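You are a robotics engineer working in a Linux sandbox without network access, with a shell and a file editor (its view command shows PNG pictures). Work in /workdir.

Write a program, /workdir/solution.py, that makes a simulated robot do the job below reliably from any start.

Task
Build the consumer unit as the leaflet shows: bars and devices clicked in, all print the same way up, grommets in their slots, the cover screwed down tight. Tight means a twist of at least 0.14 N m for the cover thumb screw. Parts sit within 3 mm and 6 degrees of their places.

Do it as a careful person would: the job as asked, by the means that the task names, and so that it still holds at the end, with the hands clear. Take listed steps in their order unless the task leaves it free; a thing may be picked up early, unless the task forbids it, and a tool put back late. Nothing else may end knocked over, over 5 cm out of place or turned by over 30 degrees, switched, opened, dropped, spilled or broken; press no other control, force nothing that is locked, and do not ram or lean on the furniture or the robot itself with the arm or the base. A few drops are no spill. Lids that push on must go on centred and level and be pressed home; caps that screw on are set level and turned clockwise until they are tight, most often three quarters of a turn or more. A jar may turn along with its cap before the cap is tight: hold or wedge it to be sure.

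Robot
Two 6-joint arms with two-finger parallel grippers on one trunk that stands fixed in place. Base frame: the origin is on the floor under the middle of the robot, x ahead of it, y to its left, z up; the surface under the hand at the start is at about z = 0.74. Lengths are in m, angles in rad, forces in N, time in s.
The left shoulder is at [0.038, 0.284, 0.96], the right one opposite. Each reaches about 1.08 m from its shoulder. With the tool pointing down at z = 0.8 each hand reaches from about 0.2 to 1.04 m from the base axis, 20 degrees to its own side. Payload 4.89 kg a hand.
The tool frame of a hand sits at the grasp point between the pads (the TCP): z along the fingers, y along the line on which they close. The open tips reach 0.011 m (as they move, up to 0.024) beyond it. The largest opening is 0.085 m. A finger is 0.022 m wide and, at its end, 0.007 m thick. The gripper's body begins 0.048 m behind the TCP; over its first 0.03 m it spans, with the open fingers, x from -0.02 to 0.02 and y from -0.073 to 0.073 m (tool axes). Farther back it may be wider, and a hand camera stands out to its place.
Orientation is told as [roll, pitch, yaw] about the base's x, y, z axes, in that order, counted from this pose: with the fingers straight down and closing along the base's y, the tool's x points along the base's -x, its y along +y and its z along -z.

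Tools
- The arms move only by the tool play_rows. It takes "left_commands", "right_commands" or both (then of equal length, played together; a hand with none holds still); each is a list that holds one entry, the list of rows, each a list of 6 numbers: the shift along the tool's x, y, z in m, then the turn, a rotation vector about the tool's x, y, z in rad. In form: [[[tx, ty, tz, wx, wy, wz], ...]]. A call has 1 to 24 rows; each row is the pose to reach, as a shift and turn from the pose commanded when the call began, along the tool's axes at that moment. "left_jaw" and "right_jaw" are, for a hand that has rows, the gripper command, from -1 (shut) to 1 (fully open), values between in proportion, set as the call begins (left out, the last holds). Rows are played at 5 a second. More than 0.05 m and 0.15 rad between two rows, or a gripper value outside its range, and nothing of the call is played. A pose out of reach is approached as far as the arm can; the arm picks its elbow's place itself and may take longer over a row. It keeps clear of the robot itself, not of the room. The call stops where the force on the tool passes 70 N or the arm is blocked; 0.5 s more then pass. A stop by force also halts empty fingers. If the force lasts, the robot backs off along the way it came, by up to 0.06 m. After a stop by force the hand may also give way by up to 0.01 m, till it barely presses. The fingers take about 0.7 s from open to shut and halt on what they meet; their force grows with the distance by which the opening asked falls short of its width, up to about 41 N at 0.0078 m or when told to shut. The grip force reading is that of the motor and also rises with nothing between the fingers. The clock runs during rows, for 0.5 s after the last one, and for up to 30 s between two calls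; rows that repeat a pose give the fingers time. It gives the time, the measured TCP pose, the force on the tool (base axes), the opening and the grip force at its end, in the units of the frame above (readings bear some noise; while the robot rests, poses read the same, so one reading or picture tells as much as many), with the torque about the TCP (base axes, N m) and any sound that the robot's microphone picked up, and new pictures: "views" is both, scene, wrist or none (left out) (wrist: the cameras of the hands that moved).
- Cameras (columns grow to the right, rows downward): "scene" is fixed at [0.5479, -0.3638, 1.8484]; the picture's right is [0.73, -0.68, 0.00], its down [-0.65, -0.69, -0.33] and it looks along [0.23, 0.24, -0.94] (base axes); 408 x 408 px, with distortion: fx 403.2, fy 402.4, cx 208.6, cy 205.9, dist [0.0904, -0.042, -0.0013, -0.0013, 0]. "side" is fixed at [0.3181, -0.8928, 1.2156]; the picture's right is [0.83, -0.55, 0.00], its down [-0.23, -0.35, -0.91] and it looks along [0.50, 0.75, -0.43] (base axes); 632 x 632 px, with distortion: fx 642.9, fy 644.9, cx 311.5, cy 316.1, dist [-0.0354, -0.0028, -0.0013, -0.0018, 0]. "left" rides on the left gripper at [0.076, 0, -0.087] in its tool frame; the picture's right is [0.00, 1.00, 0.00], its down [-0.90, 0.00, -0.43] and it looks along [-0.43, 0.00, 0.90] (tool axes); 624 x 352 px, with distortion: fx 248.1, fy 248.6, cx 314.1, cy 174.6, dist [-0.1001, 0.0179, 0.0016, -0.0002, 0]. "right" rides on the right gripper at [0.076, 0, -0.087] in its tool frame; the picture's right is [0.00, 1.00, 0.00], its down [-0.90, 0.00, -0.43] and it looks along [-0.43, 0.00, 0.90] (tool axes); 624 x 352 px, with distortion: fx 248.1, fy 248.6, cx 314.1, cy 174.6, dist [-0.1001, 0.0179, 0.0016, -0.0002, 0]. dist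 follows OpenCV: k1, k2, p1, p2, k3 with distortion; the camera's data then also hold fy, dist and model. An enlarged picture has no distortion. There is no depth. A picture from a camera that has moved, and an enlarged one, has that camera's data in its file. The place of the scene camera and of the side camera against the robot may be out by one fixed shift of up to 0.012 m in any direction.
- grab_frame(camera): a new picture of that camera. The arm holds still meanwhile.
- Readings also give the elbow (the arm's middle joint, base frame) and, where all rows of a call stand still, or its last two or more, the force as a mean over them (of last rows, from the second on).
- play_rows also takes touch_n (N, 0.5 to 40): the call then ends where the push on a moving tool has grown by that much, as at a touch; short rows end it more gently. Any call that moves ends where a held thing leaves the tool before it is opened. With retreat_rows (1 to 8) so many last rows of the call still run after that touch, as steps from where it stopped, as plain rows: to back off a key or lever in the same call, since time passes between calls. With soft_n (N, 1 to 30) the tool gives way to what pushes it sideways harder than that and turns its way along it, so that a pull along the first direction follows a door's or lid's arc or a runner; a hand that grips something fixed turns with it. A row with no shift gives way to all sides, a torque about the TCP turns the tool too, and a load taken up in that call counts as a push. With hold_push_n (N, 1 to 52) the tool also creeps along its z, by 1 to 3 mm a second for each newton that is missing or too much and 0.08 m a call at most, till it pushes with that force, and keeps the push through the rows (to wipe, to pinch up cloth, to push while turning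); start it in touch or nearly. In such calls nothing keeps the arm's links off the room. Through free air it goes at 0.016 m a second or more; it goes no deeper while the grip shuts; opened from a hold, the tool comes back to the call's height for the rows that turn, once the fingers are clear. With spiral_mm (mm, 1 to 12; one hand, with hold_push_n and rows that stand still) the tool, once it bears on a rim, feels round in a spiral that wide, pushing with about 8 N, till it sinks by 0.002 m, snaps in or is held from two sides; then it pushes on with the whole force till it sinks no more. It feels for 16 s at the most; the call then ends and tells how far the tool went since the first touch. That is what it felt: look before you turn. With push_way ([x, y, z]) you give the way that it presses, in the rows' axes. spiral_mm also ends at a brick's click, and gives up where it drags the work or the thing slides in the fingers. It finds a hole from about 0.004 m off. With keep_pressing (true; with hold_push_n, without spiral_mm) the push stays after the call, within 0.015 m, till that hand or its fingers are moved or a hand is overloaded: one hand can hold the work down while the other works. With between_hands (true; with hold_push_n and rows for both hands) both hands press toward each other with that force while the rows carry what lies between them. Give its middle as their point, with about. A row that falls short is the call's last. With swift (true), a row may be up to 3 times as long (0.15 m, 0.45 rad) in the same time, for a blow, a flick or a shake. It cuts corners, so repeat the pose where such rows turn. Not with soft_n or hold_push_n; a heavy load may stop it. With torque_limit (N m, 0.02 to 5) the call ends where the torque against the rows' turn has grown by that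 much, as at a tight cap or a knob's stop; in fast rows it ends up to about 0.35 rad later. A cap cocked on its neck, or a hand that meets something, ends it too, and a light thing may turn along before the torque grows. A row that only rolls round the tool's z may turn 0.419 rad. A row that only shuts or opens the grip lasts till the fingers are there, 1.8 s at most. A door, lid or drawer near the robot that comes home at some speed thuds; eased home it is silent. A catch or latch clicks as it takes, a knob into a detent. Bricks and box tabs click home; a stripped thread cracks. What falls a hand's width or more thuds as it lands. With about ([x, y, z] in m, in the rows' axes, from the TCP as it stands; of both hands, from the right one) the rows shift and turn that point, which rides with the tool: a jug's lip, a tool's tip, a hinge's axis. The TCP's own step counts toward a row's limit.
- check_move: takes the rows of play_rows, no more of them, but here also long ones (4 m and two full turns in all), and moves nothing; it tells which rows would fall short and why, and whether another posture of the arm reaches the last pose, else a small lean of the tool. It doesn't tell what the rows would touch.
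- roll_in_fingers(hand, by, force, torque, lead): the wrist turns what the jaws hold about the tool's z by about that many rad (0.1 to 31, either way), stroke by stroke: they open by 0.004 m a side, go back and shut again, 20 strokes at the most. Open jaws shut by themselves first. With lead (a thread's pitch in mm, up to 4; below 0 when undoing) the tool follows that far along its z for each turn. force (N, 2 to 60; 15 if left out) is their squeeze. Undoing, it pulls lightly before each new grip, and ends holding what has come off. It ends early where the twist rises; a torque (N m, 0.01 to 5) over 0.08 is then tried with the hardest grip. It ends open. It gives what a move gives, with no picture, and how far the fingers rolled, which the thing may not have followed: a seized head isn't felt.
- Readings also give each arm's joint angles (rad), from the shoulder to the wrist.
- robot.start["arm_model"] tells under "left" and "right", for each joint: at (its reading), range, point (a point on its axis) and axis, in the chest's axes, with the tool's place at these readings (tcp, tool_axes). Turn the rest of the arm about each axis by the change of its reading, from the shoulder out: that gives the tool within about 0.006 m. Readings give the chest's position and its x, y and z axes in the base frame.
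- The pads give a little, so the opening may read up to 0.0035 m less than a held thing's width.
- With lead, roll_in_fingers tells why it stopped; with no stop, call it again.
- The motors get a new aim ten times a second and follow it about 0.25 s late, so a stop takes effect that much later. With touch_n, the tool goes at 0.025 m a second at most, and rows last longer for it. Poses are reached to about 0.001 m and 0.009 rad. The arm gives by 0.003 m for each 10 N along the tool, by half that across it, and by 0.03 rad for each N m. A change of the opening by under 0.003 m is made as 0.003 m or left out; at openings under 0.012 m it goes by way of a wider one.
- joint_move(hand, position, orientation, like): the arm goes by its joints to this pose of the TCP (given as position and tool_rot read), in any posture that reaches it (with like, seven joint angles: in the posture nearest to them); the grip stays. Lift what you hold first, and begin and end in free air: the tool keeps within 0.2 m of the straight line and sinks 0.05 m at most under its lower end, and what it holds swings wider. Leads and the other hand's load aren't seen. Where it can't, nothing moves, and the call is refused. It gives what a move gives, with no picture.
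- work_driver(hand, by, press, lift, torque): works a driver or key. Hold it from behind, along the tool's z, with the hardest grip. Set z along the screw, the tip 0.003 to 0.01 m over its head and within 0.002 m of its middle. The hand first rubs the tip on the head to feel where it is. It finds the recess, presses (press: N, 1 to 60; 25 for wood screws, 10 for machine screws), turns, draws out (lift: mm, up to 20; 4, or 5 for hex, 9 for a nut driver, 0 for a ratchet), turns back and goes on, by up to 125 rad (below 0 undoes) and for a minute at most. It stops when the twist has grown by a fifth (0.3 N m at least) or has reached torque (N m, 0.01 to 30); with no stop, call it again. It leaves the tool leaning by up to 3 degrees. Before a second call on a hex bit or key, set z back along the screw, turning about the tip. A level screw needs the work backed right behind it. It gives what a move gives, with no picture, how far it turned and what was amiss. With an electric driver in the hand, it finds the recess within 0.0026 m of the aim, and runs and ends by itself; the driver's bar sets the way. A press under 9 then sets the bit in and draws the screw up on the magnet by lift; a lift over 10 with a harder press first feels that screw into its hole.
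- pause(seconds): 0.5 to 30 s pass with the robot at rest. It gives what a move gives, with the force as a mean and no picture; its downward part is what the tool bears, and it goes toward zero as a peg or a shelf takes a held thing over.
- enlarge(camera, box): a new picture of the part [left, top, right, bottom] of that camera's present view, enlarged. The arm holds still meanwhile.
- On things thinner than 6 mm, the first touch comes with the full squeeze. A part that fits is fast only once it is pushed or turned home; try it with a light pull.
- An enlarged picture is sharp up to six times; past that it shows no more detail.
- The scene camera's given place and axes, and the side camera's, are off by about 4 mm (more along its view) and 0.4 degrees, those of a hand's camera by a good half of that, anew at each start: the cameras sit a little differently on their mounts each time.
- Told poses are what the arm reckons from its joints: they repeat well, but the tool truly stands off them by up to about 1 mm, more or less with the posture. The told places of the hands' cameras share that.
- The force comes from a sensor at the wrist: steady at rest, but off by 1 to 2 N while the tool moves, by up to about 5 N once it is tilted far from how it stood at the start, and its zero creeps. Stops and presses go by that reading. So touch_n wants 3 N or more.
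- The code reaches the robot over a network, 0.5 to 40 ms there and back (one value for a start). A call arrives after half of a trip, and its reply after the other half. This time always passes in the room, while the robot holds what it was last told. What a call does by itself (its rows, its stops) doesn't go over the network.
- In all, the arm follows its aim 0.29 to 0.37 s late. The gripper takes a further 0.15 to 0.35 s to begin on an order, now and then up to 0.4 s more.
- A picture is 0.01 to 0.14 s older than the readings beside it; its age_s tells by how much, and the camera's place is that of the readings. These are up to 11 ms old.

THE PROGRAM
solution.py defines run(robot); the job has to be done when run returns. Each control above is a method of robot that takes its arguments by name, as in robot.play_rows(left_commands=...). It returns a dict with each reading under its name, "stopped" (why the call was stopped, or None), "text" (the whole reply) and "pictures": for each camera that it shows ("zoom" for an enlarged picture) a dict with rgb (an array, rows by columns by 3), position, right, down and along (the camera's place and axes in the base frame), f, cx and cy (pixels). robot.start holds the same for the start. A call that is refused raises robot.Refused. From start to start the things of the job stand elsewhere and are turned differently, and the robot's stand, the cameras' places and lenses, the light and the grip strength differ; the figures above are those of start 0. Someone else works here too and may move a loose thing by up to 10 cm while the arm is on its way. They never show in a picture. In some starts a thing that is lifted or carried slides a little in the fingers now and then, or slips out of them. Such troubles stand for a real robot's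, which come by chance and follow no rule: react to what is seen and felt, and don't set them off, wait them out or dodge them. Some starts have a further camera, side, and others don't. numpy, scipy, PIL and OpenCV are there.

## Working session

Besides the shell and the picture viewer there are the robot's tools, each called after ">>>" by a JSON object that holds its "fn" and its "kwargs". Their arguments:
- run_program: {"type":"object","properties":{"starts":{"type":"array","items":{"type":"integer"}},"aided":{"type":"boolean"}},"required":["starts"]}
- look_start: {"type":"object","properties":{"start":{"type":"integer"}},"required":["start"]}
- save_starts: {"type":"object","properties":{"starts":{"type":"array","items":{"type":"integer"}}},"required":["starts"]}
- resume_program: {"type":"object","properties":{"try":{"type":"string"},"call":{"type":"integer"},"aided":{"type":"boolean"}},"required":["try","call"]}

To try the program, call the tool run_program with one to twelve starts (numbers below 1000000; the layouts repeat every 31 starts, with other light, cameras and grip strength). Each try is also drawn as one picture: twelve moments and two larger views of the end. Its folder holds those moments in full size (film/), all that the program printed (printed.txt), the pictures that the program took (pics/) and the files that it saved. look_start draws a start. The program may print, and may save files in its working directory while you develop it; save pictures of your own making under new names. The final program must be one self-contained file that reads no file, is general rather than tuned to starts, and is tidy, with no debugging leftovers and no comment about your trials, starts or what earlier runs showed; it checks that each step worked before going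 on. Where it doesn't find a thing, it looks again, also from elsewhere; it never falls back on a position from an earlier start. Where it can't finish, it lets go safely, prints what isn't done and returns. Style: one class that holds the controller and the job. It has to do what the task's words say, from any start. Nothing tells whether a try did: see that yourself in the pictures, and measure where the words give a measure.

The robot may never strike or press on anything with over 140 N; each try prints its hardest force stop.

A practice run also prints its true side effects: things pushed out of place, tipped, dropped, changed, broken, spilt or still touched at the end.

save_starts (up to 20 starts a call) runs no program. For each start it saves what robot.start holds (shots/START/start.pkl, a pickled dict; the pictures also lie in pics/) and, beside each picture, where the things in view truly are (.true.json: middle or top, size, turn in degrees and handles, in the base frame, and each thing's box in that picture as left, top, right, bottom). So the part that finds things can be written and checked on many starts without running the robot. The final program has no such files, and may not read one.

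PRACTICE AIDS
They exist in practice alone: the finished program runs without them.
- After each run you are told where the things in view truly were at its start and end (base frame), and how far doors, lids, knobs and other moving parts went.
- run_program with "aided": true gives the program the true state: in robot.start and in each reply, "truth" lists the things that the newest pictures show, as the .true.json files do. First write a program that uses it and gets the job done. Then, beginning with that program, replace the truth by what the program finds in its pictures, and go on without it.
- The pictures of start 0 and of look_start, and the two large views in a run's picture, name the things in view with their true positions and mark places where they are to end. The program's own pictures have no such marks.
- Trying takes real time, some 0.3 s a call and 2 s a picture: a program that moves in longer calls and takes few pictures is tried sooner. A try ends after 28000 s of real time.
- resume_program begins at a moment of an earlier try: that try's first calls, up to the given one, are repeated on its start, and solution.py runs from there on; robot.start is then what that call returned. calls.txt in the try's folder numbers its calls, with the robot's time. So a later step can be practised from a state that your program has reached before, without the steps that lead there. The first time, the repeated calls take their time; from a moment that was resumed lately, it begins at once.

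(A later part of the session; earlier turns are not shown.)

```bash
cd /workdir && ls && wc -l src/*.py dev/*.py
```

```text
dev
pics
runs
shots
show_true.py
solution.py
src
start0
tmp
   160 src/a_geometry.py
   150 src/b_parts.py
    84 src/c_arm.py
   171 src/d_vision.py
   207 src/e_finding.py
   178 src/f_planning.py
   422 src/g_job.py
    17 dev/build.py
    22 dev/data.py
    86 dev/debug.py
    77 dev/dims.py
     8 dev/dims2.py
    43 dev/dims3.py
    24 dev/exp.py
    46 dev/exp_base.py
    24 dev/kin0.py
     6 dev/lab.py
    48 dev/lib0.py
    36 dev/lib1.py
     7 dev/lib2.py
    13 dev/mont.py
    17 dev/rect.py
    24 dev/scene.py
    20 dev/t_find.py
    30 dev/t_plan.py
    24 dev/vis.py
  1944 total
```

```bash
cd /workdir && cat src/g_job.py
```

```text
# ---------------------------------------------------------------- the job

SURVEY = {"left": [(0.66, 0.56), (0.66, 0.3), (0.66, 0.05), (0.86, 0.05), (0.86, 0.3), (0.86, 0.54), (0.98, 0.4)],
          "right": [(0.65, -0.45), (0.65, -0.2), (0.84, -0.05), (0.84, -0.27), (0.84, -0.48), (0.98, -0.44), (0.98, -0.22)]}
PARK = {hand: pose((0.42, SIDE[hand] * 0.55, 1.03), POINT_DOWN) for hand in HANDS}
WIDE_BOX = [104, 0, 524, 236]
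IN_FINGERS = np.array([2 * MM, 0.7 * MM, 2 * MM, 0.01, 0.05, 0.01])
NEAR_CAMERA = (np.eye(3), np.array([6 * MM, 6 * MM, 1.5 * MM, 0.004, 0.004, 0.05]))
NEAR = 0.012
STAND_DROP, GROMMET_DROP = 0.007, 0.013


class Assembler:
    """Drives both arms, keeps track of every part, and works through the leaflet.

    A step that does not go as expected raises RuntimeError; the job then looks again and tries anew.
    """

    def __init__(self, robot):
        self.robot = robot
        self.lenses = {hand: robot.start["pictures"][hand] for hand in HANDS}
        self.mounts = {hand: np.eye(4) for hand in HANDS}
        self.wood = dict.fromkeys(HANDS, 110.0)
        self.parts, self.bench, self.held, self.surveys, self.snapped = [], None, None, 0, False
        self.read(robot.start)

    # ------------------------------------------------------------ moving

    def read(self, reply):
        self.tools = {hand: pose(reply[hand + "_position"],
                                 Rotation.from_euler("xyz", reply[hand + "_tool_rot"]).as_matrix() @ POINT_DOWN)
                      for hand in HANDS}
        self.widths = {hand: reply[hand + "_width"] for hand in HANDS}
        self.snapped |= "snap" in str(reply.get("heard"))
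        if self.held:
            self.held.part.frame = self.tools[self.held.hand] @ inverse(self.held.grip)
        return reply

    def follow(self, hand, path, opening=None, **limits):
        """Play tool poses, one to a row. Returns why the arm stopped early, or None."""
        aim = self.tools[hand]
        if opening is not None:
            limits[hand + "_jaw"] = float(np.clip(2 * opening / OPEN - 1, -1, 1))
        for first in range(0, len(path), 24):
            rows = [step_of(inverse(aim) @ tool).tolist() for tool in path[first:first + 24]]
            stopped = self.read(self.robot.play_rows(**{hand + "_commands": [rows]}, **limits))["stopped"]
            if stopped:
                return stopped
            aim = path[first + len(rows) - 1]
        return None

    def line(self, hand, target, stride=0.04, **limits):
        """Move straight to a pose."""
        step = step_of(inverse(self.tools[hand]) @ target)
        count = int(max(np.linalg.norm(step[:3]) / stride, np.linalg.norm(step[3:]) / 0.12)) + 1
        path = [self.tools[hand] @ pose_of(step * (row + 1) / count) for row in range(count)]
        return self.follow(hand, path + [target], **limits)

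    def feel(self, hand, target, stride=0.005):
        """Move straight to a pose, but only as far as a touch. Returns the distance that is left."""
        for _ in range(3):
            before = self.tools[hand]
            if not self.line(hand, target, stride, touch_n=4) or gap(before, self.tools[hand])[0] < 1.5 * MM:
                break
        return gap(self.tools[hand], target)[0]

    def set_jaws(self, hand, opening):
        self.follow(hand, [self.tools[hand]], opening)

    def push_down(self, hand, force):
        way = (self.tools[hand][:3, :3].T @ -UP).tolist()
        return self.follow(hand, [self.tools[hand]] * 5, hold_push_n=force, push_way=way)

    def rise(self, hand):
        """Go straight up till the finger tips are above all that stands on the table."""
        tool = self.tools[hand]
        if tool[2, 3] < TABLE + LIFT + 0.025:
            self.line(hand, shifted(tool, LIFT * UP), 0.025)

    def travel(self, hand, target, opening=None):
        """Swing one hand through free air to a pose, with the other one out of the way."""
        for other in HANDS:
            if other != hand and gap(self.tools[other], PARK[other])[0] > 0.05:
                self.swing(other, PARK[other])
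        self.swing(hand, target, opening)

    def swing(self, hand, target, opening=None):
        carrying = self.held and self.held.hand == hand
        load = carried(inverse(self.held.grip), self.held.part.kind.model.edges[:, :3]) if carrying else np.zeros((1, 3))
        land = terrain(self.others(self.held and self.held.part))
        stopped = self.follow(hand, route(hand, self.tools[hand], target, self.widths[hand], load, land) + [target], opening)
        distance, angle = gap(self.tools[hand], target)
        if stopped or distance > 0.015 or angle > 0.1:
            raise RuntimeError(f"the {hand} arm did not get through: {stopped or 'it fell short'}")

    # ------------------------------------------------------------ seeing

    def named(self, name):
        return [part for part in self.parts if part.name == name]

    def others(self, *left_out):
        return outlines([part for part in self.parts if not any(part is each for each in left_out)])

    def riders(self, holder):
        return [part for part in self.parts if part.seat is not None and holder.name == "case"]

    def look(self, hand, points=None):
        """An undistorted picture from a hand's camera, enlarged on these points."""
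        box, lens = WIDE_BOX, self.lenses[hand]
        if points is not None:
            pixels = project(Record(pose=self.tools[hand] @ CAMERA, focal=lens["f"], centre=(lens["cx"], lens["cy"])), points)[0]
            size = np.array(lens["rgb"].shape[1::-1])
            low = np.clip(pixels.min(axis=0) - 30, 0, size - 100)
            box = np.r_[low, np.clip(pixels.max(axis=0) + 30, low + 100, size)].astype(int).tolist()
        picture = self.robot.enlarge(camera=hand, box=box)["pictures"]["zoom"]
        axes = Rotation.from_matrix(np.column_stack([picture[key] for key in ("right", "down", "along")])).as_matrix()
        told, image = pose(picture["position"], axes), cv2.GaussianBlur(picture["rgb"].astype(np.float32), (0, 0), 0.7)
        labels, wood = colour_labels(image, self.wood[hand])
        return Record(hand=hand, image=image, labels=labels, wood=wood, told=told, pose=told @ self.mounts[hand],
                      focal=picture["f"], centre=np.array([picture["cx"], picture["cy"]]),
                      blinds=[(hand_outline(round(self.widths[hand] / MM)), told @ inverse(CAMERA))])

    def survey(self):
        """Look over the whole table, each time from other places; keep what is still there and find the rest."""
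        views, aside = [], turn("z", 140 * self.surveys) @ [-0.06 if self.surveys else -0.02, 0, 0]
        for hand in HANDS:
            for spot in SURVEY[hand]:
                target = np.array([*spot, TABLE])
                self.travel(hand, viewpoint(hand, target + aside + 0.37 * UP, target, self.tools[hand]), OPEN)
                views.append(self.look(hand))
            self.wood[hand] = np.median([view.wood for view in views if view.hand == hand])
        first, self.surveys = self.bench is None, self.surveys + 1
        if first:
            self.bench = bench_map(views)
        self.parts = [part for part in self.parts if part.seat is not None or self.confirm(part, views)]
        for name, kind in KINDS.items():
            missing = kind.count - len(self.named(name))
            things = outlines([part for part in self.parts if part.seat is None or self.named("case")])
            for frame in find(name, missing, views, things, self.bench) if missing else ():
                self.parts.append(Record(name=name, kind=kind, frame=frame, seat=None, shunned=[]))
                self.carry_riders(self.parts[-1])
            if first and name == "leaflet":
                self.bench[terrain(self.others())[::3, ::3, -1] > TABLE + 0.01] = 0
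            if first and name in ("isolator", "blank", "screw"):
                calibrate([part for part in self.parts if part.name != "leaflet"], views, self.mounts, (4, 3, 2, 1.5, 1))
                for part in self.parts if name != "screw" else ():
                    self.confirm(part, views)

    def carry_riders(self, holder):
        for part in self.riders(holder):
            part.frame = holder.frame @ part.seat

    def confirm(self, part, views):
        """Fit a resting part's pose anew. False if the pictures do not show it there."""
        if part.name == "leaflet":
            return True
        score, frame = settle(part.kind, part.frame, views, self.others(part))
        if score > 0.42:
            part.frame = frame
            self.carry_riders(part)
        return score > 0.42

    def measure_holder(self, holder, view):
        """The pose of the case or the stand as this picture shows it, with its height as the camera has it."""
        riders = self.riders(holder)
        members = [(holder.kind.model, np.eye(4))] + [(part.kind.model, part.seat) for part in riders]
        frame = fit(members, holder.frame, [view], self.others(holder, *riders), NEAR_CAMERA)
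        hits = np.concatenate([edge_support(model, frame @ offset, [view], self.others(holder, *riders) + [
            (other, frame @ place) for other, place in members]) for model, offset in members])
        if hits.sum() < 0.35 * len(hits):
            raise RuntimeError(f"the {holder.name} is not where it was")
        holder.frame = pose((*frame[:2, 3], TABLE), turn("z", np.degrees(np.arctan2(frame[1, 0], frame[0, 0]))))
        self.carry_riders(holder)
        return frame

    def measure_held(self, view):
        """Fit how the part sits in the fingers."""
        hand, part = self.held.hand, self.held.part
        if not self.holds():
            raise RuntimeError(f"the {part.name} slipped out of the fingers")
        tool, model, things = self.tools[hand], part.kind.model, self.others(part)
        frame = fit([(model, np.eye(4))], part.frame, [view], things, (tool[:3, :3], IN_FINGERS))
        part.frame, self.held.grip = frame, inverse(frame) @ tool

    def holds(self):
        return bool(self.held) and abs(self.widths[self.held.hand] - self.held.width) < 2.5 * MM

    # ------------------------------------------------------------ handling

    def grasp(self, move):
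        """Shut the fingers on a part as planned. False if it lies otherwise than was thought."""
        hand, part = move.hand, move.part
        twin = inverse(part.frame) @ move.start
        self.travel(hand, shifted(move.start @ move.grip, LIFT * UP), move.width + PLAY)
        top = carried(part.frame, part.kind.model.corners)[:, 2].max()
        for height in (np.clip(top + 0.035 - (move.start @ move.grip)[2, 3], 0.02, LIFT), 0.0):
            if not self.confirm(part, [self.look(hand, carried(part.frame, part.kind.model.corners))]):
                raise RuntimeError(f"the {part.name} is not where it was")
            distance, angle = gap(part.frame @ twin, move.start)
            if distance > 5 * MM or angle > 0.15:
                self.rise(hand)
                return False
            target = shifted(part.frame @ twin @ move.grip, height * UP)
            self.line(hand, pose((*target[:2, 3], self.tools[hand][2, 3]), target[:3, :3]))
            if self.feel(hand, target) > 2.5 * MM:
                part.shunned.append(move.start @ move.grip)
                raise RuntimeError(f"the fingers met something on their way to the {part.name}")
        self.set_jaws(hand, 0.0)
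        if abs(self.widths[hand] - move.width) > 2 * MM:
            part.shunned.append(move.start @ move.grip)
            raise RuntimeError(f"the fingers did not get hold of the {part.name}")
        move.start = part.frame @ twin
        return True

    def release(self, hand, width):
        self.held = None
        self.set_jaws(hand, width + PLAY)
        self.line(hand, shifted(self.tools[hand], LIFT * UP), 0.015)

    def set_down(self, frame):
        """Put the held part on the table."""
        hand, part = self.held.hand, self.held.part
        self.travel(hand, shifted(frame @ self.held.grip, LIFT * UP))
        self.measure_held(self.look(hand, carried(part.frame, part.kind.model.corners)))
        target = frame @ self.held.grip
        self.line(hand, shifted(target, LIFT * UP))
        if self.feel(hand, shifted(target, 5 * MM * UP)) > 2.5 * MM:
            raise RuntimeError(f"something lies where the {part.name} was to be set down")
        self.feel(hand, shifted(target, -1.5 * MM * UP), 2 * MM)
        self.release(hand, self.held.width)
        part.frame = frame

    def aim(self, holder, seat):
        """Measure the held part and its seat in one picture. Returns the tool pose that brings them together."""
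        hand, part = self.held.hand, self.held.part
        corners = part.kind.model.corners
        around = carried(holder.frame @ seat, np.array(list(product((-0.05, 0.05), (-0.05, 0.05), (0, 0.03)))))
        view = self.look(hand, np.vstack([carried(part.frame, corners), around]))
        self.measure_held(view)
        frame = self.measure_holder(holder, view)
        return pose((frame @ seat)[:3, 3], (holder.frame @ seat)[:3, :3]) @ self.held.grip

    def lower_into(self, holder, seat):
        """Bring the held part over its seat and lower it till it rests in it."""
        hand, part = self.held.hand, self.held.part
        device = part.name in dict(WAYS)
        aside = holder.frame[:3, 0] * MM * device
        near = {"cover": 0.04, "grommet": 0.033, "screw": 0.02}.get(part.name, NEAR)
        self.travel(hand, shifted(holder.frame @ seat @ self.held.grip, LIFT * UP))
        target = self.aim(holder, seat)
        self.line(hand, shifted(target, LIFT * UP + 2 * aside))
        if self.feel(hand, shifted(target, near * UP + 2 * aside)) > 2.5 * MM:
            raise RuntimeError(f"the {part.name} met something over its seat")
        for nudge in ((0, 0), (0, 0), (1, 0), (0, 1), (0, -1), (-1, 0)):
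            target = shifted(self.aim(holder, seat), 0.2 * aside + holder.frame[:3, :2] @ nudge * MM)
            self.feel(hand, shifted(target, near * UP), 2 * MM)
            self.feel(hand, shifted(target, -3 * MM * UP), 2 * MM)
            if self.tools[hand][2, 3] < target[2, 3] + 3.5 * MM:
                return
            self.line(hand, shifted(target, near * UP + aside), 0.01)
        raise RuntimeError(f"the {part.name} does not go into its seat")

    def push_home(self, hand, kind):
        """Push down, ever harder if the part has to click, and ease off again."""
        for force in (20, 30, 38, 45) if kind.snaps else (10,):
            if kind.snaps and self.snapped or self.push_down(hand, force):
                break
        self.push_down(hand, 2)

    def press(self, hand, part):
        """Press a part that stands in its seat home with shut fingers."""
        axes = self.tools[hand][:3, :3]
        edge = np.array([-0.011 * np.clip(10 * axes[2, 0], -1, 1), 0, tip_reach(0.0)])
        target = pose(carried(part.frame, np.array(part.kind.top) * MM) - axes @ edge, axes)
        self.line(hand, shifted(target, 0.03 * UP), opening=0.0)
        self.feel(hand, shifted(target, -0.02 * UP), 3 * MM)
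        self.push_home(hand, part.kind)
        self.line(hand, shifted(target, 0.05 * UP), 0.015)

    def misfit(self, hand, part, seat):
        """How far, and by what angle, a part stands off its seat in the case."""
        case, model = self.named("case")[0], part.kind.model
        view = self.look(hand, carried(part.frame, model.corners + np.sign(model.corners - model.centre) * [0.03, 0.03, 0]))
        place = self.measure_holder(case, view) @ seat
        frame = fit([(model, np.eye(4))], part.frame, [view], self.others(part), ANY_WAY)
        part.frame = case.frame @ seat @ inverse(place) @ frame
        return gap(pose(carried(place, model.centre), place[:3, :3]), pose(carried(frame, model.centre), frame[:3, :3]))

    def seat_part(self, move, seat):
        """Put the held part into its seat in the case, and check that it is home."""
        hand, part, case = move.hand, move.part, self.named("case")[0]
        self.snapped = False
        self.lower_into(case, inverse(case.frame) @ move.goal @ move.twin if move.short else seat @ move.twin)
        if not move.short:
            self.push_home(hand, part.kind)
        self.release(hand, move.width)
        for attempt in range(3):
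            distance, angle = self.misfit(hand, part, seat @ move.twin)
            if distance < 2.2 * MM and angle < 0.07 and (self.snapped or not part.kind.snaps):
                part.seat, part.frame = seat, case.frame @ seat
                return
            if attempt < 2 and part.kind.top:
                self.press(hand, part)
        raise RuntimeError(f"the {part.name} is not home in its seat")

    def stand_up(self, move):
        """Drop the held screw into a hole of the stand."""
        stand = self.named("stand")[0]
        seat = inverse(stand.frame) @ move.goal @ move.twin
        self.lower_into(stand, seat)
        self.release(move.hand, move.width)
        move.part.frame = shifted(stand.frame @ seat, -STAND_DROP * UP)

    def screw_in(self, move, seat):
        raise SystemExit

    # ------------------------------------------------------------ the leaflet's steps

    def next_move(self, part, seat):
        land, goal = terrain(self.others(part)), self.named("case")[0].frame @ seat
        goals = [(goal, 0)] + [(shifted(goal, GROMMET_DROP * UP), 5)] * (part.name == "grommet")

        def stops():
            holes = [shifted(stand.frame @ hole, STAND_DROP * UP) for stand in self.named("stand") for hole in STAND_HOLES
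                     if part.name == "screw"]
            free = [hole for hole in holes if under(land, MM, hole[:3, 3])[0] < hole[2, 3]]
            return np.array(free + list(table_stops(part.kind, land, self.bench)))

        move = plan(part, goals, land, stops)
        if move:
            move.short = move.goal is not goal
        return move

    def advance(self, name, seat):
        """Make one move that brings a part of this name nearer to its seat."""
        loose = [part for part in self.named(name) if part.seat is None]
        if not loose or not self.named("case"):
            raise RuntimeError(f"the {name if not loose else 'case'} is not found")
        moves = [move for move in (self.next_move(part, seat) for part in loose) if move]
        if not moves:
            raise RuntimeError(f"there is no way to take the {name}")
        move = min(moves, key=lambda entry: entry.cost)
        if not self.grasp(move):
            return
        self.held = move
        self.line(move.hand, shifted(self.tools[move.hand], LIFT * UP), 0.02)
        if move.final:
            (self.screw_in if name == "screw" else self.seat_part)(move, seat)
        elif name == "screw" and move.goal[2, 2] > 0.9:
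            self.stand_up(move)
        else:
            self.set_down(move.goal @ move.twin)

    def draw_case_near(self):
        """Slide the case, if need be, to where an upright hand reaches both of its posts."""
        case, = self.named("case")
        riders = self.riders(case)
        rim = carried(case.frame, case.kind.model.edges[:, :3])
        free = terrain(self.others(case, *riders))

        def suits(shift, spare):
            places = carried(shifted(case.frame, shift), [seat[:3, 3] for name, seat in SEATS if name == "screw"])
            reach = np.min([np.linalg.norm((places - arm_base(hand))[:, :2], axis=1) for hand in HANDS], axis=0)
            middle = np.linalg.norm((case.frame[:3, 3] + shift - arm_base("left"))[:2])
            return max(reach.max(), middle - 0.02) < 0.897 - spare

        if suits(np.zeros(3), 0):
            return True
        shifts = sorted((np.array([x, y, 0]) * 0.01 for x in range(-16, 1) for y in range(-16, 9)), key=np.linalg.norm)
        shift = next((shift for shift in shifts if suits(shift, 0.008) and all(
            under(free, MM, rim + share * shift)[:, 0].max() < TABLE + 2 * MM for share in (0.5, 1))), None)
        if shift is None:
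            raise RuntimeError("there is no room to slide the case")
        grips = grip_table("case")
        costs = grip_costs(case, [case.frame], terrain(self.others(case)))[0][0] + grip_costs(case, [shifted(case.frame, shift)])[0][0]
        lever = np.cross((case.frame @ grips.tools)[:, :3, 3] - case.frame[:3, 3], unit(shift))[:, 2]
        h, g = np.unravel_index((costs + grips.weakness + (lever / 0.025) ** 2).argmin(), costs.shape)
        move = Record(part=case, hand=HANDS[h], start=case.frame, grip=grips.tools[g], width=grips.widths[g])
        if self.grasp(move):
            self.line(move.hand, shifted(self.tools[move.hand], shift), 0.005)
            case.frame = self.tools[move.hand] @ inverse(move.grip)
            case.frame = pose((*case.frame[:2, 3], TABLE), move.start[:3, :3])
            self.carry_riders(case)
            self.release(move.hand, move.width)
            self.measure_holder(case, self.look(move.hand))
        return False

    def recover(self):
        """Put back what is held, and get both hands clear."""
        if self.holds():
            self.line(self.held.hand, shifted(self.tools[self.held.hand], LIFT * UP), 0.02)
            self.set_down(self.held.start)
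        self.held = None
        for hand in HANDS:
            self.set_jaws(hand, min(self.widths[hand] + PLAY, OPEN))
            self.rise(hand)

    def build(self):
        lost = True
        for name, seat in SEATS:
            for _ in range(12):
                if any(part.seat is seat for part in self.parts):
                    break
                try:
                    if lost:
                        self.survey()
                    lost = False
                    if name != "cover" or self.draw_case_near():
                        self.advance(name, seat)
                except (RuntimeError, self.robot.Refused) as trouble:
                    print(f"Looking again: {trouble}.")
                    lost = True
                    self.recover()
            else:
                print(f"Not done: the {name} and all that follows it.")
                break
        for hand in HANDS:
            self.swing(hand, PARK[hand])


def run(robot):
    Assembler(robot).build()
```

```bash
cd /workdir && cat src/a_geometry.py src/b_parts.py src/c_arm.py
```

```text
"""Builds the consumer unit of the leaflet with two arms and their hand cameras.

Every part has a small model of convex solids. The hand cameras survey the table, colour proposes
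where each part lies, and a fit of the model's edges gives its pose. A planner finds a grip that
suits both the pick and the seat, by way of the table or the screw stand where a part has to be
turned or handed to the other arm. Parts are measured again in the fingers, pressed home and checked.
"""
from functools import lru_cache
from itertools import combinations, product
from types import SimpleNamespace as Record

import cv2
import numpy as np
from scipy.spatial import ConvexHull, KDTree
from scipy.spatial.transform import Rotation

MM = 0.001
TABLE = 0.74
HANDS = ("left", "right")
SIDE = {"left": 1.0, "right": -1.0}
UP = np.array([0.0, 0.0, 1.0])
POINT_DOWN = np.diag([-1.0, 1.0, -1.0])


# ---------------------------------------------------------------- poses

def turn(axis, degrees):
    """Rotation matrix about the x, y or z axis."""
    return Rotation.from_euler(axis, degrees, degrees=True).as_matrix()


def pose(position=(0, 0, 0), rotation=np.eye(3)):
    out = np.eye(4)
    out[:3, :3], out[:3, 3] = rotation, position
    return out


def inverse(frame):
    return pose(-frame[:3, :3].T @ frame[:3, 3], frame[:3, :3].T)


def carried(frame, points):
    """Points of a frame, told in its parent frame."""
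    return np.asarray(points) @ frame[:3, :3].T + frame[:3, 3]


def shifted(frame, step):
    return pose(frame[:3, 3] + step, frame[:3, :3])


def step_of(frame):
    """A pose as a shift and a rotation vector."""
    return np.r_[frame[:3, 3], Rotation.from_matrix(frame[:3, :3]).as_rotvec()]


def pose_of(step):
    return pose(step[:3], Rotation.from_rotvec(step[3:]).as_matrix())


def gap(first, second):
    """Distance and angle between two poses."""
    step = step_of(inverse(first) @ second)
    return np.linalg.norm(step[:3]), np.linalg.norm(step[3:])


def unit(vector):
    return vector / np.maximum(np.linalg.norm(vector, axis=-1, keepdims=True), 1e-12)


# ---------------------------------------------------------------- solids (given in mm)

def solid(points, tone, smooth=False):
    points = np.array(points, float) * MM
    equations = ConvexHull(points).equations
    _, first = np.unique(equations.round(6) + 0.0, axis=0, return_index=True)
    return Record(points=points, planes=equations[first], tone=tone, smooth=smooth)


def box(x, y, z, tone):
    return solid(list(product(x, y, z)), tone)


def tapered(x, y, levels, tone):
    """Stacked rectangles (z, half x, half y) about one upright axis."""
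    return solid([(x + i * a, y + j * b, z) for z, a, b in levels for i in (-1, 1) for j in (-1, 1)], tone)


def drum(x, y, levels, tone, sides=20):
    """Stacked circles (z, radius) about one upright axis."""
    angles = np.arange(sides) * 2 * np.pi / sides
    return solid([(x + r * np.cos(a), y + r * np.sin(a), z) for z, r in levels for a in angles], tone, True)


def plane_stack(solids):
    most = max(len(s.planes) for s in solids)
    return np.array([s.planes[np.minimum(np.arange(most), len(s.planes) - 1)] for s in solids])


def inside(planes, points):
    """For each point and solid, whether the point lies in it."""
    return (np.einsum("spk,mk->msp", planes[..., :3], points) + planes[..., 3]).max(axis=2) < 0


def edge_samples(solids, spacing):
    """Points along the edges that can show: rows of place, direction, both face normals, roundness."""
    rows = []
    for index, s in enumerate(solids):
        touches = np.abs(s.points @ s.planes[:, :3].T + s.planes[:, 3]) < 1e-7
        for a, b in combinations(range(len(s.planes)), 2):
            ends = s.points[touches[:, a] & touches[:, b]]
            if len(ends) != 2:
                continue
            length = np.linalg.norm(ends[1] - ends[0])
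            first, second = s.planes[a, :3], s.planes[b, :3]
            if length < (0.4 if s.smooth else 2.5) * MM:
                continue
            count = max(1, round(length / spacing))
            for t in (np.arange(count) + 0.5) / count:
                rows.append(np.r_[ends[0] + t * (ends[1] - ends[0]), (ends[1] - ends[0]) / length,
                                  first, second, s.smooth and first @ second > 0.8, index])
    rows = np.array(rows)
    planes, tones = plane_stack(solids), np.array([s.tone for s in solids])
    own = rows[:, 13].astype(int)
    filled, alike = [], []
    for i, j in ((1, -1), (-1, 1), (1, 1)):
        hit = inside(planes, rows[:, :3] + 0.1 * MM * (i * rows[:, 6:9] + j * rows[:, 9:12]))
        filled.append(hit.any(axis=1))
        alike.append((hit & (tones == tones[own, None])).any(axis=1))
    count = np.sum(filled, axis=0)
    seam = (count == 1) & np.any(alike, axis=0)
    return rows[(count < 3) & ~seam]


def face_samples(solids, spacing):
    """Points on the bare faces, with their normals and tones."""
    rng = np.random.default_rng(0)
    points, normals, tones = [], [], []
    for s in solids:
        hull = ConvexHull(s.points)
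        corners = s.points[hull.simplices]
        areas = np.linalg.norm(np.cross(corners[:, 1] - corners[:, 0], corners[:, 2] - corners[:, 0]), axis=1)
        chosen = rng.choice(len(areas), int(hull.area / spacing ** 2) + 1, p=areas / areas.sum())
        points.append(np.einsum("mc,mck->mk", rng.dirichlet(np.ones(3), len(chosen)), corners[chosen]))
        normals.append(hull.equations[chosen, :3])
        tones += [s.tone] * len(chosen)
    points, normals = np.vstack(points), np.vstack(normals)
    bare = ~inside(plane_stack(solids), points + 0.1 * MM * normals).any(axis=1)
    return Record(points=points[bare], normals=normals[bare], tones=np.array(tones)[bare])


def shape(body, details=(), spacing=2.5):
    """A part's model. The body hides things and can be run into; the details only show."""
    solids = list(body) + list(details)
    lows = np.array([s.points.min(axis=0) for s in body])
    highs = np.array([s.points.max(axis=0) for s in body])
    low, high = lows.min(axis=0), highs.max(axis=0)
    return Record(body=body, planes=plane_stack(body), edges=edge_samples(solids, spacing * MM),
                  faces=face_samples(solids, 1.4 * spacing * MM), middles=(lows + highs) / 2,
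                  halves=(highs - lows) / 2, corners=np.array(list(product(*zip(low, high)))),
                  centre=(low + high) / 2, radius=np.linalg.norm(high - low) / 2)
# ---------------------------------------------------------------- the parts (mm)

HALF_TURN = pose(rotation=turn("z", 180))
UPRIGHT = [np.eye(3)]
WAYS = [("isolator", -90), ("RCD", -54), ("red breaker", -27), ("yellow breaker", -9), ("blue breaker", 9),
        ("blue breaker", 27), ("green breaker", 45), ("green breaker", 63), ("blank", 81), ("blank", 99)]
POSTS = [(-112, -64), (112, 64)]


def case_shape():
    teeth = [(-135, -72.3), (-47.7, -12.3), (12.3, 47.7), (72.3, 135)]
    body = [box((-135, 135), (-90, 90), (0, 4), "neutral"), box((-135, 135), (87, 90), (0, 54), "white"),
            box((-135, 135), (-90, -87), (0, 30), "white"), box((-116, 116), (-17, 17), (4, 11.4), "pale")]
    body += [box((s * 132, s * 135), (-90, 90), (0, 54), "white") for s in (-1, 1)]
    body += [box(span, (-90, -87), (30, 54), "white") for span in teeth]
    body += [box((x - 31, x + 31), (51, 69), (4, 28), "dark") for x in (-50, 40)]
    body += [drum(x, y, [(4, 8), (54, 8)], "brass", 12) for x, y in POSTS]
    details = [drum(x, y, [(54, 3.7), (54.2, 3.7)], "dark", 12) for x, y in POSTS]
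    details += [box((x - 7.5, x + 7.5), (-3, 3), (11.4, 11.6), "dark") for x in range(-100, 101, 25)]
    details += [box((-112, 112), (s * 20, s * 40), (4, 5.2), "dark") for s in (-1, 1)]
    return shape(body, details + [box((-108, 108), (-47, -41.5), (4, 4.3), "brass")], 5)


def cover_shape():
    body = [box((-135, 135), (s * 23.2, s * 90), (8, 10.5), "white") for s in (-1, 1)]
    body += [box((s * 109.2, s * 135), (-23.2, 23.2), (8, 10.5), "white") for s in (-1, 1)]
    body += [box((-112.5, 112.5), (s * 23.2, s * 26.6), (10.5, 23), "white") for s in (-1, 1)]
    body += [box((s * 109.2, s * 112.5), (-23.2, 23.2), (10.5, 23), "white") for s in (-1, 1)]
    body += [box((s * 122, s * 130), (t * 77, t * 85), (0, 8), "white") for s in (-1, 1) for t in (-1, 1)]
    details = [drum(x, y, [(10.5, 3.3), (10.7, 3.3)], "dark", 12) for x, y in POSTS]
    details += [solid([(x, y, z) for x, y in ((-107.3, 43), (-73, 43), (-90.2, 73)) for z in (10.5, 10.7)], "yellow")]
    details += [box(span, (-37, -32), (10.5, 10.7), tone) for span, tone in (
        ((-108, -72), "dark"), ((-36, -18), "red"), ((0, 36), "blue"), ((36, 72), "green"))]
    return shape(body, details, 5)


def device_shape(half, tone, toggle):
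    body = [tapered(0, 0, [(6.6, half - 1.6, 40), (9.3, half, 40), (46, half, 40)], tone),
            tapered(0, 0, [(46, half, 22.5), (64.6, half, 22.5), (66, half - 0.9, 21.1)], tone)]
    body += [tapered(0, y, [(0, half - 2.7, 9.8), (1.2, half - 1.5, 11), (6.6, half - 1.5, 11)], "white")
             for y in (-29, 29)]
    if not toggle:
        return shape(body)
    profile = [(-11.5, 66), (-4.5, 66), (-16.2, 73.7), (-11.1, 73.7)]
    body.append(solid([(s * (half - 3), y, z) for s in (-1, 1) for y, z in profile], toggle))
    terminals = [drum(x, y, [(46, 3.8), (46.2, 3.8)], "pale", 10) for x in np.arange(8.75 - half, half, 18) for y in (-31, 31)]
    return shape(body, terminals + [box((1.3 - half, half - 1.3), (6.5, 17.6), (66, 66.2), "pale"),
                                    box((3 - half, half - 3), (-16, 1), (66, 66.2), "dark")])


def pinch(axis, width, middle, angles, depths, shifts=((0, 0, 0),), rolls=(0, 180)):
    """Grips that close along one axis of a part: (finger tips' place, tool axes, width).

    The fingers come from above at angle 0 and turn about the closing axis; their tips pass the middle by a depth.
    """
    level = {"x": turn("z", 90), "y": np.eye(3), "z": turn("x", 90)}[axis] @ POINT_DOWN
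    turned = [turn(axis, angle) @ level @ turn("z", roll) for angle in angles for roll in rolls]
    return [((np.add(middle, shift) + depth * axes[:, 2]) * MM, axes, width * MM)
            for axes in turned for depth in depths for shift in shifts]


def kind(model, pinches=(), rests=UPRIGHT, odd_rests=(), count=1, twins=1, handed=False, top=None, snaps=False):
    """What is known of one sort of part.

    It rests on the table in one of its rests or, after a fall, in an odd one. Its twins are the turns about
    its z that leave it as it was; a handed part only looks much the same after half a turn. Its top is
    where a finger may press it home.
    """
    def on_table(rest):
        return pose((0, 0, TABLE - min((s.points @ rest[2]).min() for s in model.body)), rest)

    return Record(model=model, pinches=pinches, count=count, handed=handed, top=top, snaps=snaps,
                  rests=[on_table(rest) for rest in rests], odd_rests=[on_table(rest) for rest in odd_rests],
                  twins=np.array([pose(rotation=turn("z", 360 * k / twins)) for k in range(twins)]))


def device_kind(ways, tone, toggle, count=1):
    half, around = 9 * ways - 0.25, range(0, 360, 15)
    shifts = [(x, 0, 0) for x in (-9, -6, -4.5, -3, 0, 3, 4.5, 6, 9)]
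    grips = pinch("y", 45, (0, 0, 57), range(-45, 46, 15), (-1, 0.5, 2, 5, 7.5, 9), shifts)
    grips += pinch("y", 45, (0, 0, 61), (-105, -90, -75, -60, 60, 75, 90, 105), (0, 3, 6), shifts[1::3])
    grips += pinch("x", 2 * half, (0, 0, 38), around, (-14, -6, 2))
    grips += pinch("z", 46, (0, 0, 23), around, (1, 5), [(0, -37, 0), (0, 37, 0)])
    return kind(device_shape(half, tone, toggle), grips, UPRIGHT + [turn("y", 90), turn("y", -90)],
                [turn("x", 90), turn("x", -90)], count, 1 if toggle else 2, bool(toggle),
                (0, 11 if toggle else 0, 66), True)


def bar_kind(tone):
    model = shape([tapered(0, 0, [(0, 27, 6), (1, 28, 7), (21, 28, 7)], tone),
                   box((-25, 25), (-3.4, 3.4), (21, 24.6), "brass")], spacing=2)
    shifts = [(0, y, z) for y in (-3, 0, 3) for z in (0, 3)]
    grips = pinch("x", 56, (0, 0, 13), range(0, 360, 15), (-1, 1, 3, 5), shifts, rolls=[0])
    grips += pinch("y", 14, (0, 0, 13), range(0, 360, 15), (-2, 1, 4), rolls=[0])
    grips += pinch("z", 24.6, (0, 0, 12.3), range(0, 180, 15), (-2, 1, 4))
    return kind(model, grips, UPRIGHT + [turn("x", 90)], [turn("x", 180), turn("y", 90)], twins=2,
                top=(0, 0, 24.6), snaps=True)


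def grommet_kind():
    model = shape([box((-16, 16), (s * 2.1, s * 6.1), (0, 28), "dark") for s in (-1, 1)]
                  + [box((-11.7, 11.7), (-2.1, 2.1), (4, 28), "dark")], spacing=2)
    shifts = [(0, y, z) for y in (-3, 0, 3) for z in (0, 6)]
    grips = pinch("y", 12.4, (0, 0, 16), range(0, 360, 15), (-3, 1, 5), rolls=[0])
    grips += pinch("x", 32, (0, 0, 16), range(0, 360, 15), (-6, -3, 0, 4), shifts, rolls=[0])
    return kind(model, grips, UPRIGHT, [turn("x", 90), turn("x", 180), turn("y", 90)], count=3, twins=2,
                top=(0, 0, 28))


def screw_kind():
    model = shape([drum(0, 0, [(0, 10), (12, 10)], "knurled"), drum(0, 0, [(-14, 2.2), (0, 2.2)], "pale", 8)], spacing=1.5)
    grips = pinch("y", 20, (0, 0, 6), range(0, 181, 15), (-1.5, 0, 2, 3.5))
    return kind(model, grips, [turn("y", 90)], [turn("y", 180)], count=2, twins=24)


def stand_shape():
    marks = [drum(s * x, 0, [(18, 3.6), (18.2, 3.6)], tone, 12) for s in (-1, 1) for x, tone in ((25, "dark"), (44, "pale"))]
    return shape([box((-51, 51), (-14, 14), (0, 18), "light")], marks, 2)


def wall_grips():
    tilts, depth = range(-45, 46, 15), (4,)
    return (pinch("y", 3, (0, 0, 44), tilts, depth, [(x, y, 0) for x in (-112, -90, -30, 30, 90, 112) for y in (-88.5, 88.5)])
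            + pinch("x", 3, (0, 0, 44), tilts, depth, [(x, y, 0) for x in (-133.5, 133.5) for y in range(-68, 69, 34)]))


KINDS = {
    "leaflet": kind(shape([box((-210, 210), (0, 3), (z, z + 75.5), "pale") for z in np.arange(4) * 75.5], spacing=12),
                    rests=[turn("x", -24.3)]),
    "case": kind(case_shape(), wall_grips(), handed=True),
    "cover": kind(cover_shape(), pinch("y", 53.3, (0, 0, 18), range(-45, 46, 15), (-1, 1.5, 4, 6),
                                       [(x, 0, 0) for x in (-15, 0, 15)]), handed=True),
    "isolator": device_kind(2, "dark", "red"),
    "RCD": device_kind(2, "white", "dark"),
    "red breaker": device_kind(1, "red", "dark"),
    "yellow breaker": device_kind(1, "yellow", "dark"),
    "blue breaker": device_kind(1, "blue", "dark", 2),
    "green breaker": device_kind(1, "green", "dark", 2),
    "blank": device_kind(1, "grey", None, 2),
    "blue bar": bar_kind("blue"),
    "green bar": bar_kind("green"),
    "stand": kind(stand_shape(), twins=2),
    "grommet": grommet_kind(),
    "screw": screw_kind(),
}

SEATS = [(name, pose(np.array(place) * MM)) for name, place in (
    [("blue bar", (-50, 60, 22)), ("green bar", (40, 60, 22))] + [("grommet", (x, -88.5, 26)) for x in (-60, 0, 60)]
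    + [(name, (x, 0, 6)) for name, x in WAYS] + [("cover", (0, 0, 46))] + [("screw", (x, y, 68)) for x, y in POSTS])]
STAND_HOLES = [pose((x * MM, 0, 18 * MM)) for x in (-25, 25)]
# ---------------------------------------------------------------- arm and gripper

UPPER_ARM, FOREARM, ARM_OFFSET, WRIST_LINK, TOOL_LENGTH = 0.425, 0.392, 0.134, 0.100, 0.242
JOINT_LOW = np.array([-2.9, -1.6, 0.22, 0.7, 0.4, -2.93])
JOINT_HIGH = np.array([2.9, 1.9, 2.6, 4.6, 2.74, 2.93])
OPEN, PLAY = 0.085, 0.009
CAMERA = pose((0.076, 0, -0.087), turn("y", -25.45) @ turn("z", 90))


def arm_base(hand):
    return np.array([0.06, SIDE[hand] * 0.42, 0.96])


def arm_chain(hand, joints):
    """For a stack of joint angles: the tool's poses, and four places along the forearm and the wrist."""
    side = SIDE[hand]
    heading, shoulder, elbow, wrist, lean, roll = joints.T
    swing = Rotation.from_euler("z", -side * heading[:, None]).as_matrix()
    pitch = shoulder + elbow - wrist
    upper, fore, link = (np.stack([np.sin(angle), 0 * angle, np.cos(angle)], axis=1)
                         for angle in (shoulder, shoulder + elbow, pitch + np.pi / 2))
    steps = [UPPER_ARM * upper + 0.7 * FOREARM * fore, 0.3 * FOREARM * fore,
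             np.zeros_like(fore) - [0, side * ARM_OFFSET, 0], WRIST_LINK * link]
    places = np.stack(steps, axis=1).cumsum(axis=1) @ swing.transpose(0, 2, 1) + arm_base(hand)
    angles = np.stack([pitch, side * (lean - np.pi / 2), side * roll], axis=1)
    tools = np.tile(np.eye(4), (len(joints), 1, 1))
    tools[:, :3, :3] = swing @ Rotation.from_euler("YXZ", angles).as_matrix() @ POINT_DOWN
    tools[:, :3, 3] = places[:, 3] + TOOL_LENGTH * tools[:, :3, 2]
    return tools, places


def arm_joints(hand, tools):
    """Joint angles (elbow up) for one tool pose or a stack of them, and which are within reach."""
    side, axes = SIDE[hand], tools[..., :3, :3] @ POINT_DOWN
    wrist = tools[..., :3, 3] - TOOL_LENGTH * tools[..., :3, 2] - arm_base(hand)
    radius = np.maximum(np.hypot(wrist[..., 0], wrist[..., 1]), ARM_OFFSET + 1e-6)
    heading = np.arctan2(wrist[..., 1], wrist[..., 0]) + side * np.arcsin(ARM_OFFSET / radius)
    cos, sin = np.cos(heading)[..., None], np.sin(heading)[..., None]
    outward, sideways = cos * axes[..., 0, :] + sin * axes[..., 1, :], cos * axes[..., 1, :] - sin * axes[..., 0, :]
    pitch = np.arctan2(outward[..., 2], axes[..., 2, 2])
    far = np.sqrt(radius ** 2 - ARM_OFFSET ** 2) - WRIST_LINK * np.cos(pitch)
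    high = wrist[..., 2] + WRIST_LINK * np.sin(pitch)
    elbow = np.arccos(np.clip((far ** 2 + high ** 2 - UPPER_ARM ** 2 - FOREARM ** 2) / (2 * UPPER_ARM * FOREARM), -1, 1))
    shoulder = np.arctan2(far, high) - np.arctan2(FOREARM * np.sin(elbow), UPPER_ARM + FOREARM * np.cos(elbow))
    joints = np.stack([-side * heading, shoulder, elbow, shoulder + elbow - pitch,
                       np.pi / 2 - side * np.arcsin(np.clip(sideways[..., 2], -1, 1)),
                       side * np.arctan2(sideways[..., 0], sideways[..., 1])], axis=-1)
    return joints, ((joints > JOINT_LOW) & (joints < JOINT_HIGH)).all(axis=-1)


def tip_reach(width):
    """How far the finger tips stand beyond the tool's origin at this opening."""
    return np.sqrt(0.0575 ** 2 - (0.037 - (OPEN - width) / 2) ** 2) - 0.033


def finger_solids(opening, grow=0.0):
    """Pad, knuckle and links of both fingers at an opening in mm."""
    tip, inner, solids = tip_reach(opening * MM) / MM, opening / 2, []
    for side in (-1, 1):
        for levels in (((tip + grow, 11, inner, inner + 7), (tip - 38, 11, inner, inner + 14)),
                       ((tip - 30, 14, inner + 7, inner + 14), (tip - 39, 19.5, inner + 1, inner + 20),
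                        (tip - 48, 19.5, inner, inner + 32), (-78, 19.5, 7, 69), (-95, 19.5, 7, 69))):
            solids.append(solid([(i * (half + grow), side * y, z) for z, half, near, far in levels
                                 for i in (-1, 1) for y in (near - grow / 2, far + grow)], "dark"))
    return solids


@lru_cache(maxsize=None)
def hand_outline(opening):
    """What the gripper hides from its camera, at an opening in mm."""
    solids = finger_solids(opening, grow=1.5) + [box((-22, 22), (-45, 45), (-100, -56), "dark")]
    return Record(body=solids, planes=plane_stack(solids), centre=np.array([0, 0, -0.04]), radius=0.11)


@lru_cache(maxsize=None)
def hand_skin(width, grow=0.0):
    """Points on the finger pads and on the rest of the hand, as it opens and shuts on a width in mm."""
    closed, opened = finger_solids(width, grow), finger_solids(min(width + PLAY / MM, OPEN / MM), grow)
    camera = solid(carried(CAMERA, np.array(list(product((-14, 14), (-14, 14), (-26, 0)))) * MM) / MM, "dark")
    rest = opened[1::2] + [camera, box((-20, 20), (-26, 26), (-100, -48), "dark"),
                           box((-54, 75), (-14, 14), (-125, -85), "dark"), drum(0, 0, [(-200, 42), (-96, 38)], "dark", 12)]
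    pads = [s.points for s in closed[::2]] + [edge_samples([s], 4 * MM)[:, :3] for s in closed[::2] + opened[::2]]
    return np.vstack(pads), np.vstack([s.points for s in rest] + [edge_samples(rest, 14 * MM)[:, :3],
                                                                   face_samples(rest, 18 * MM).points])
```

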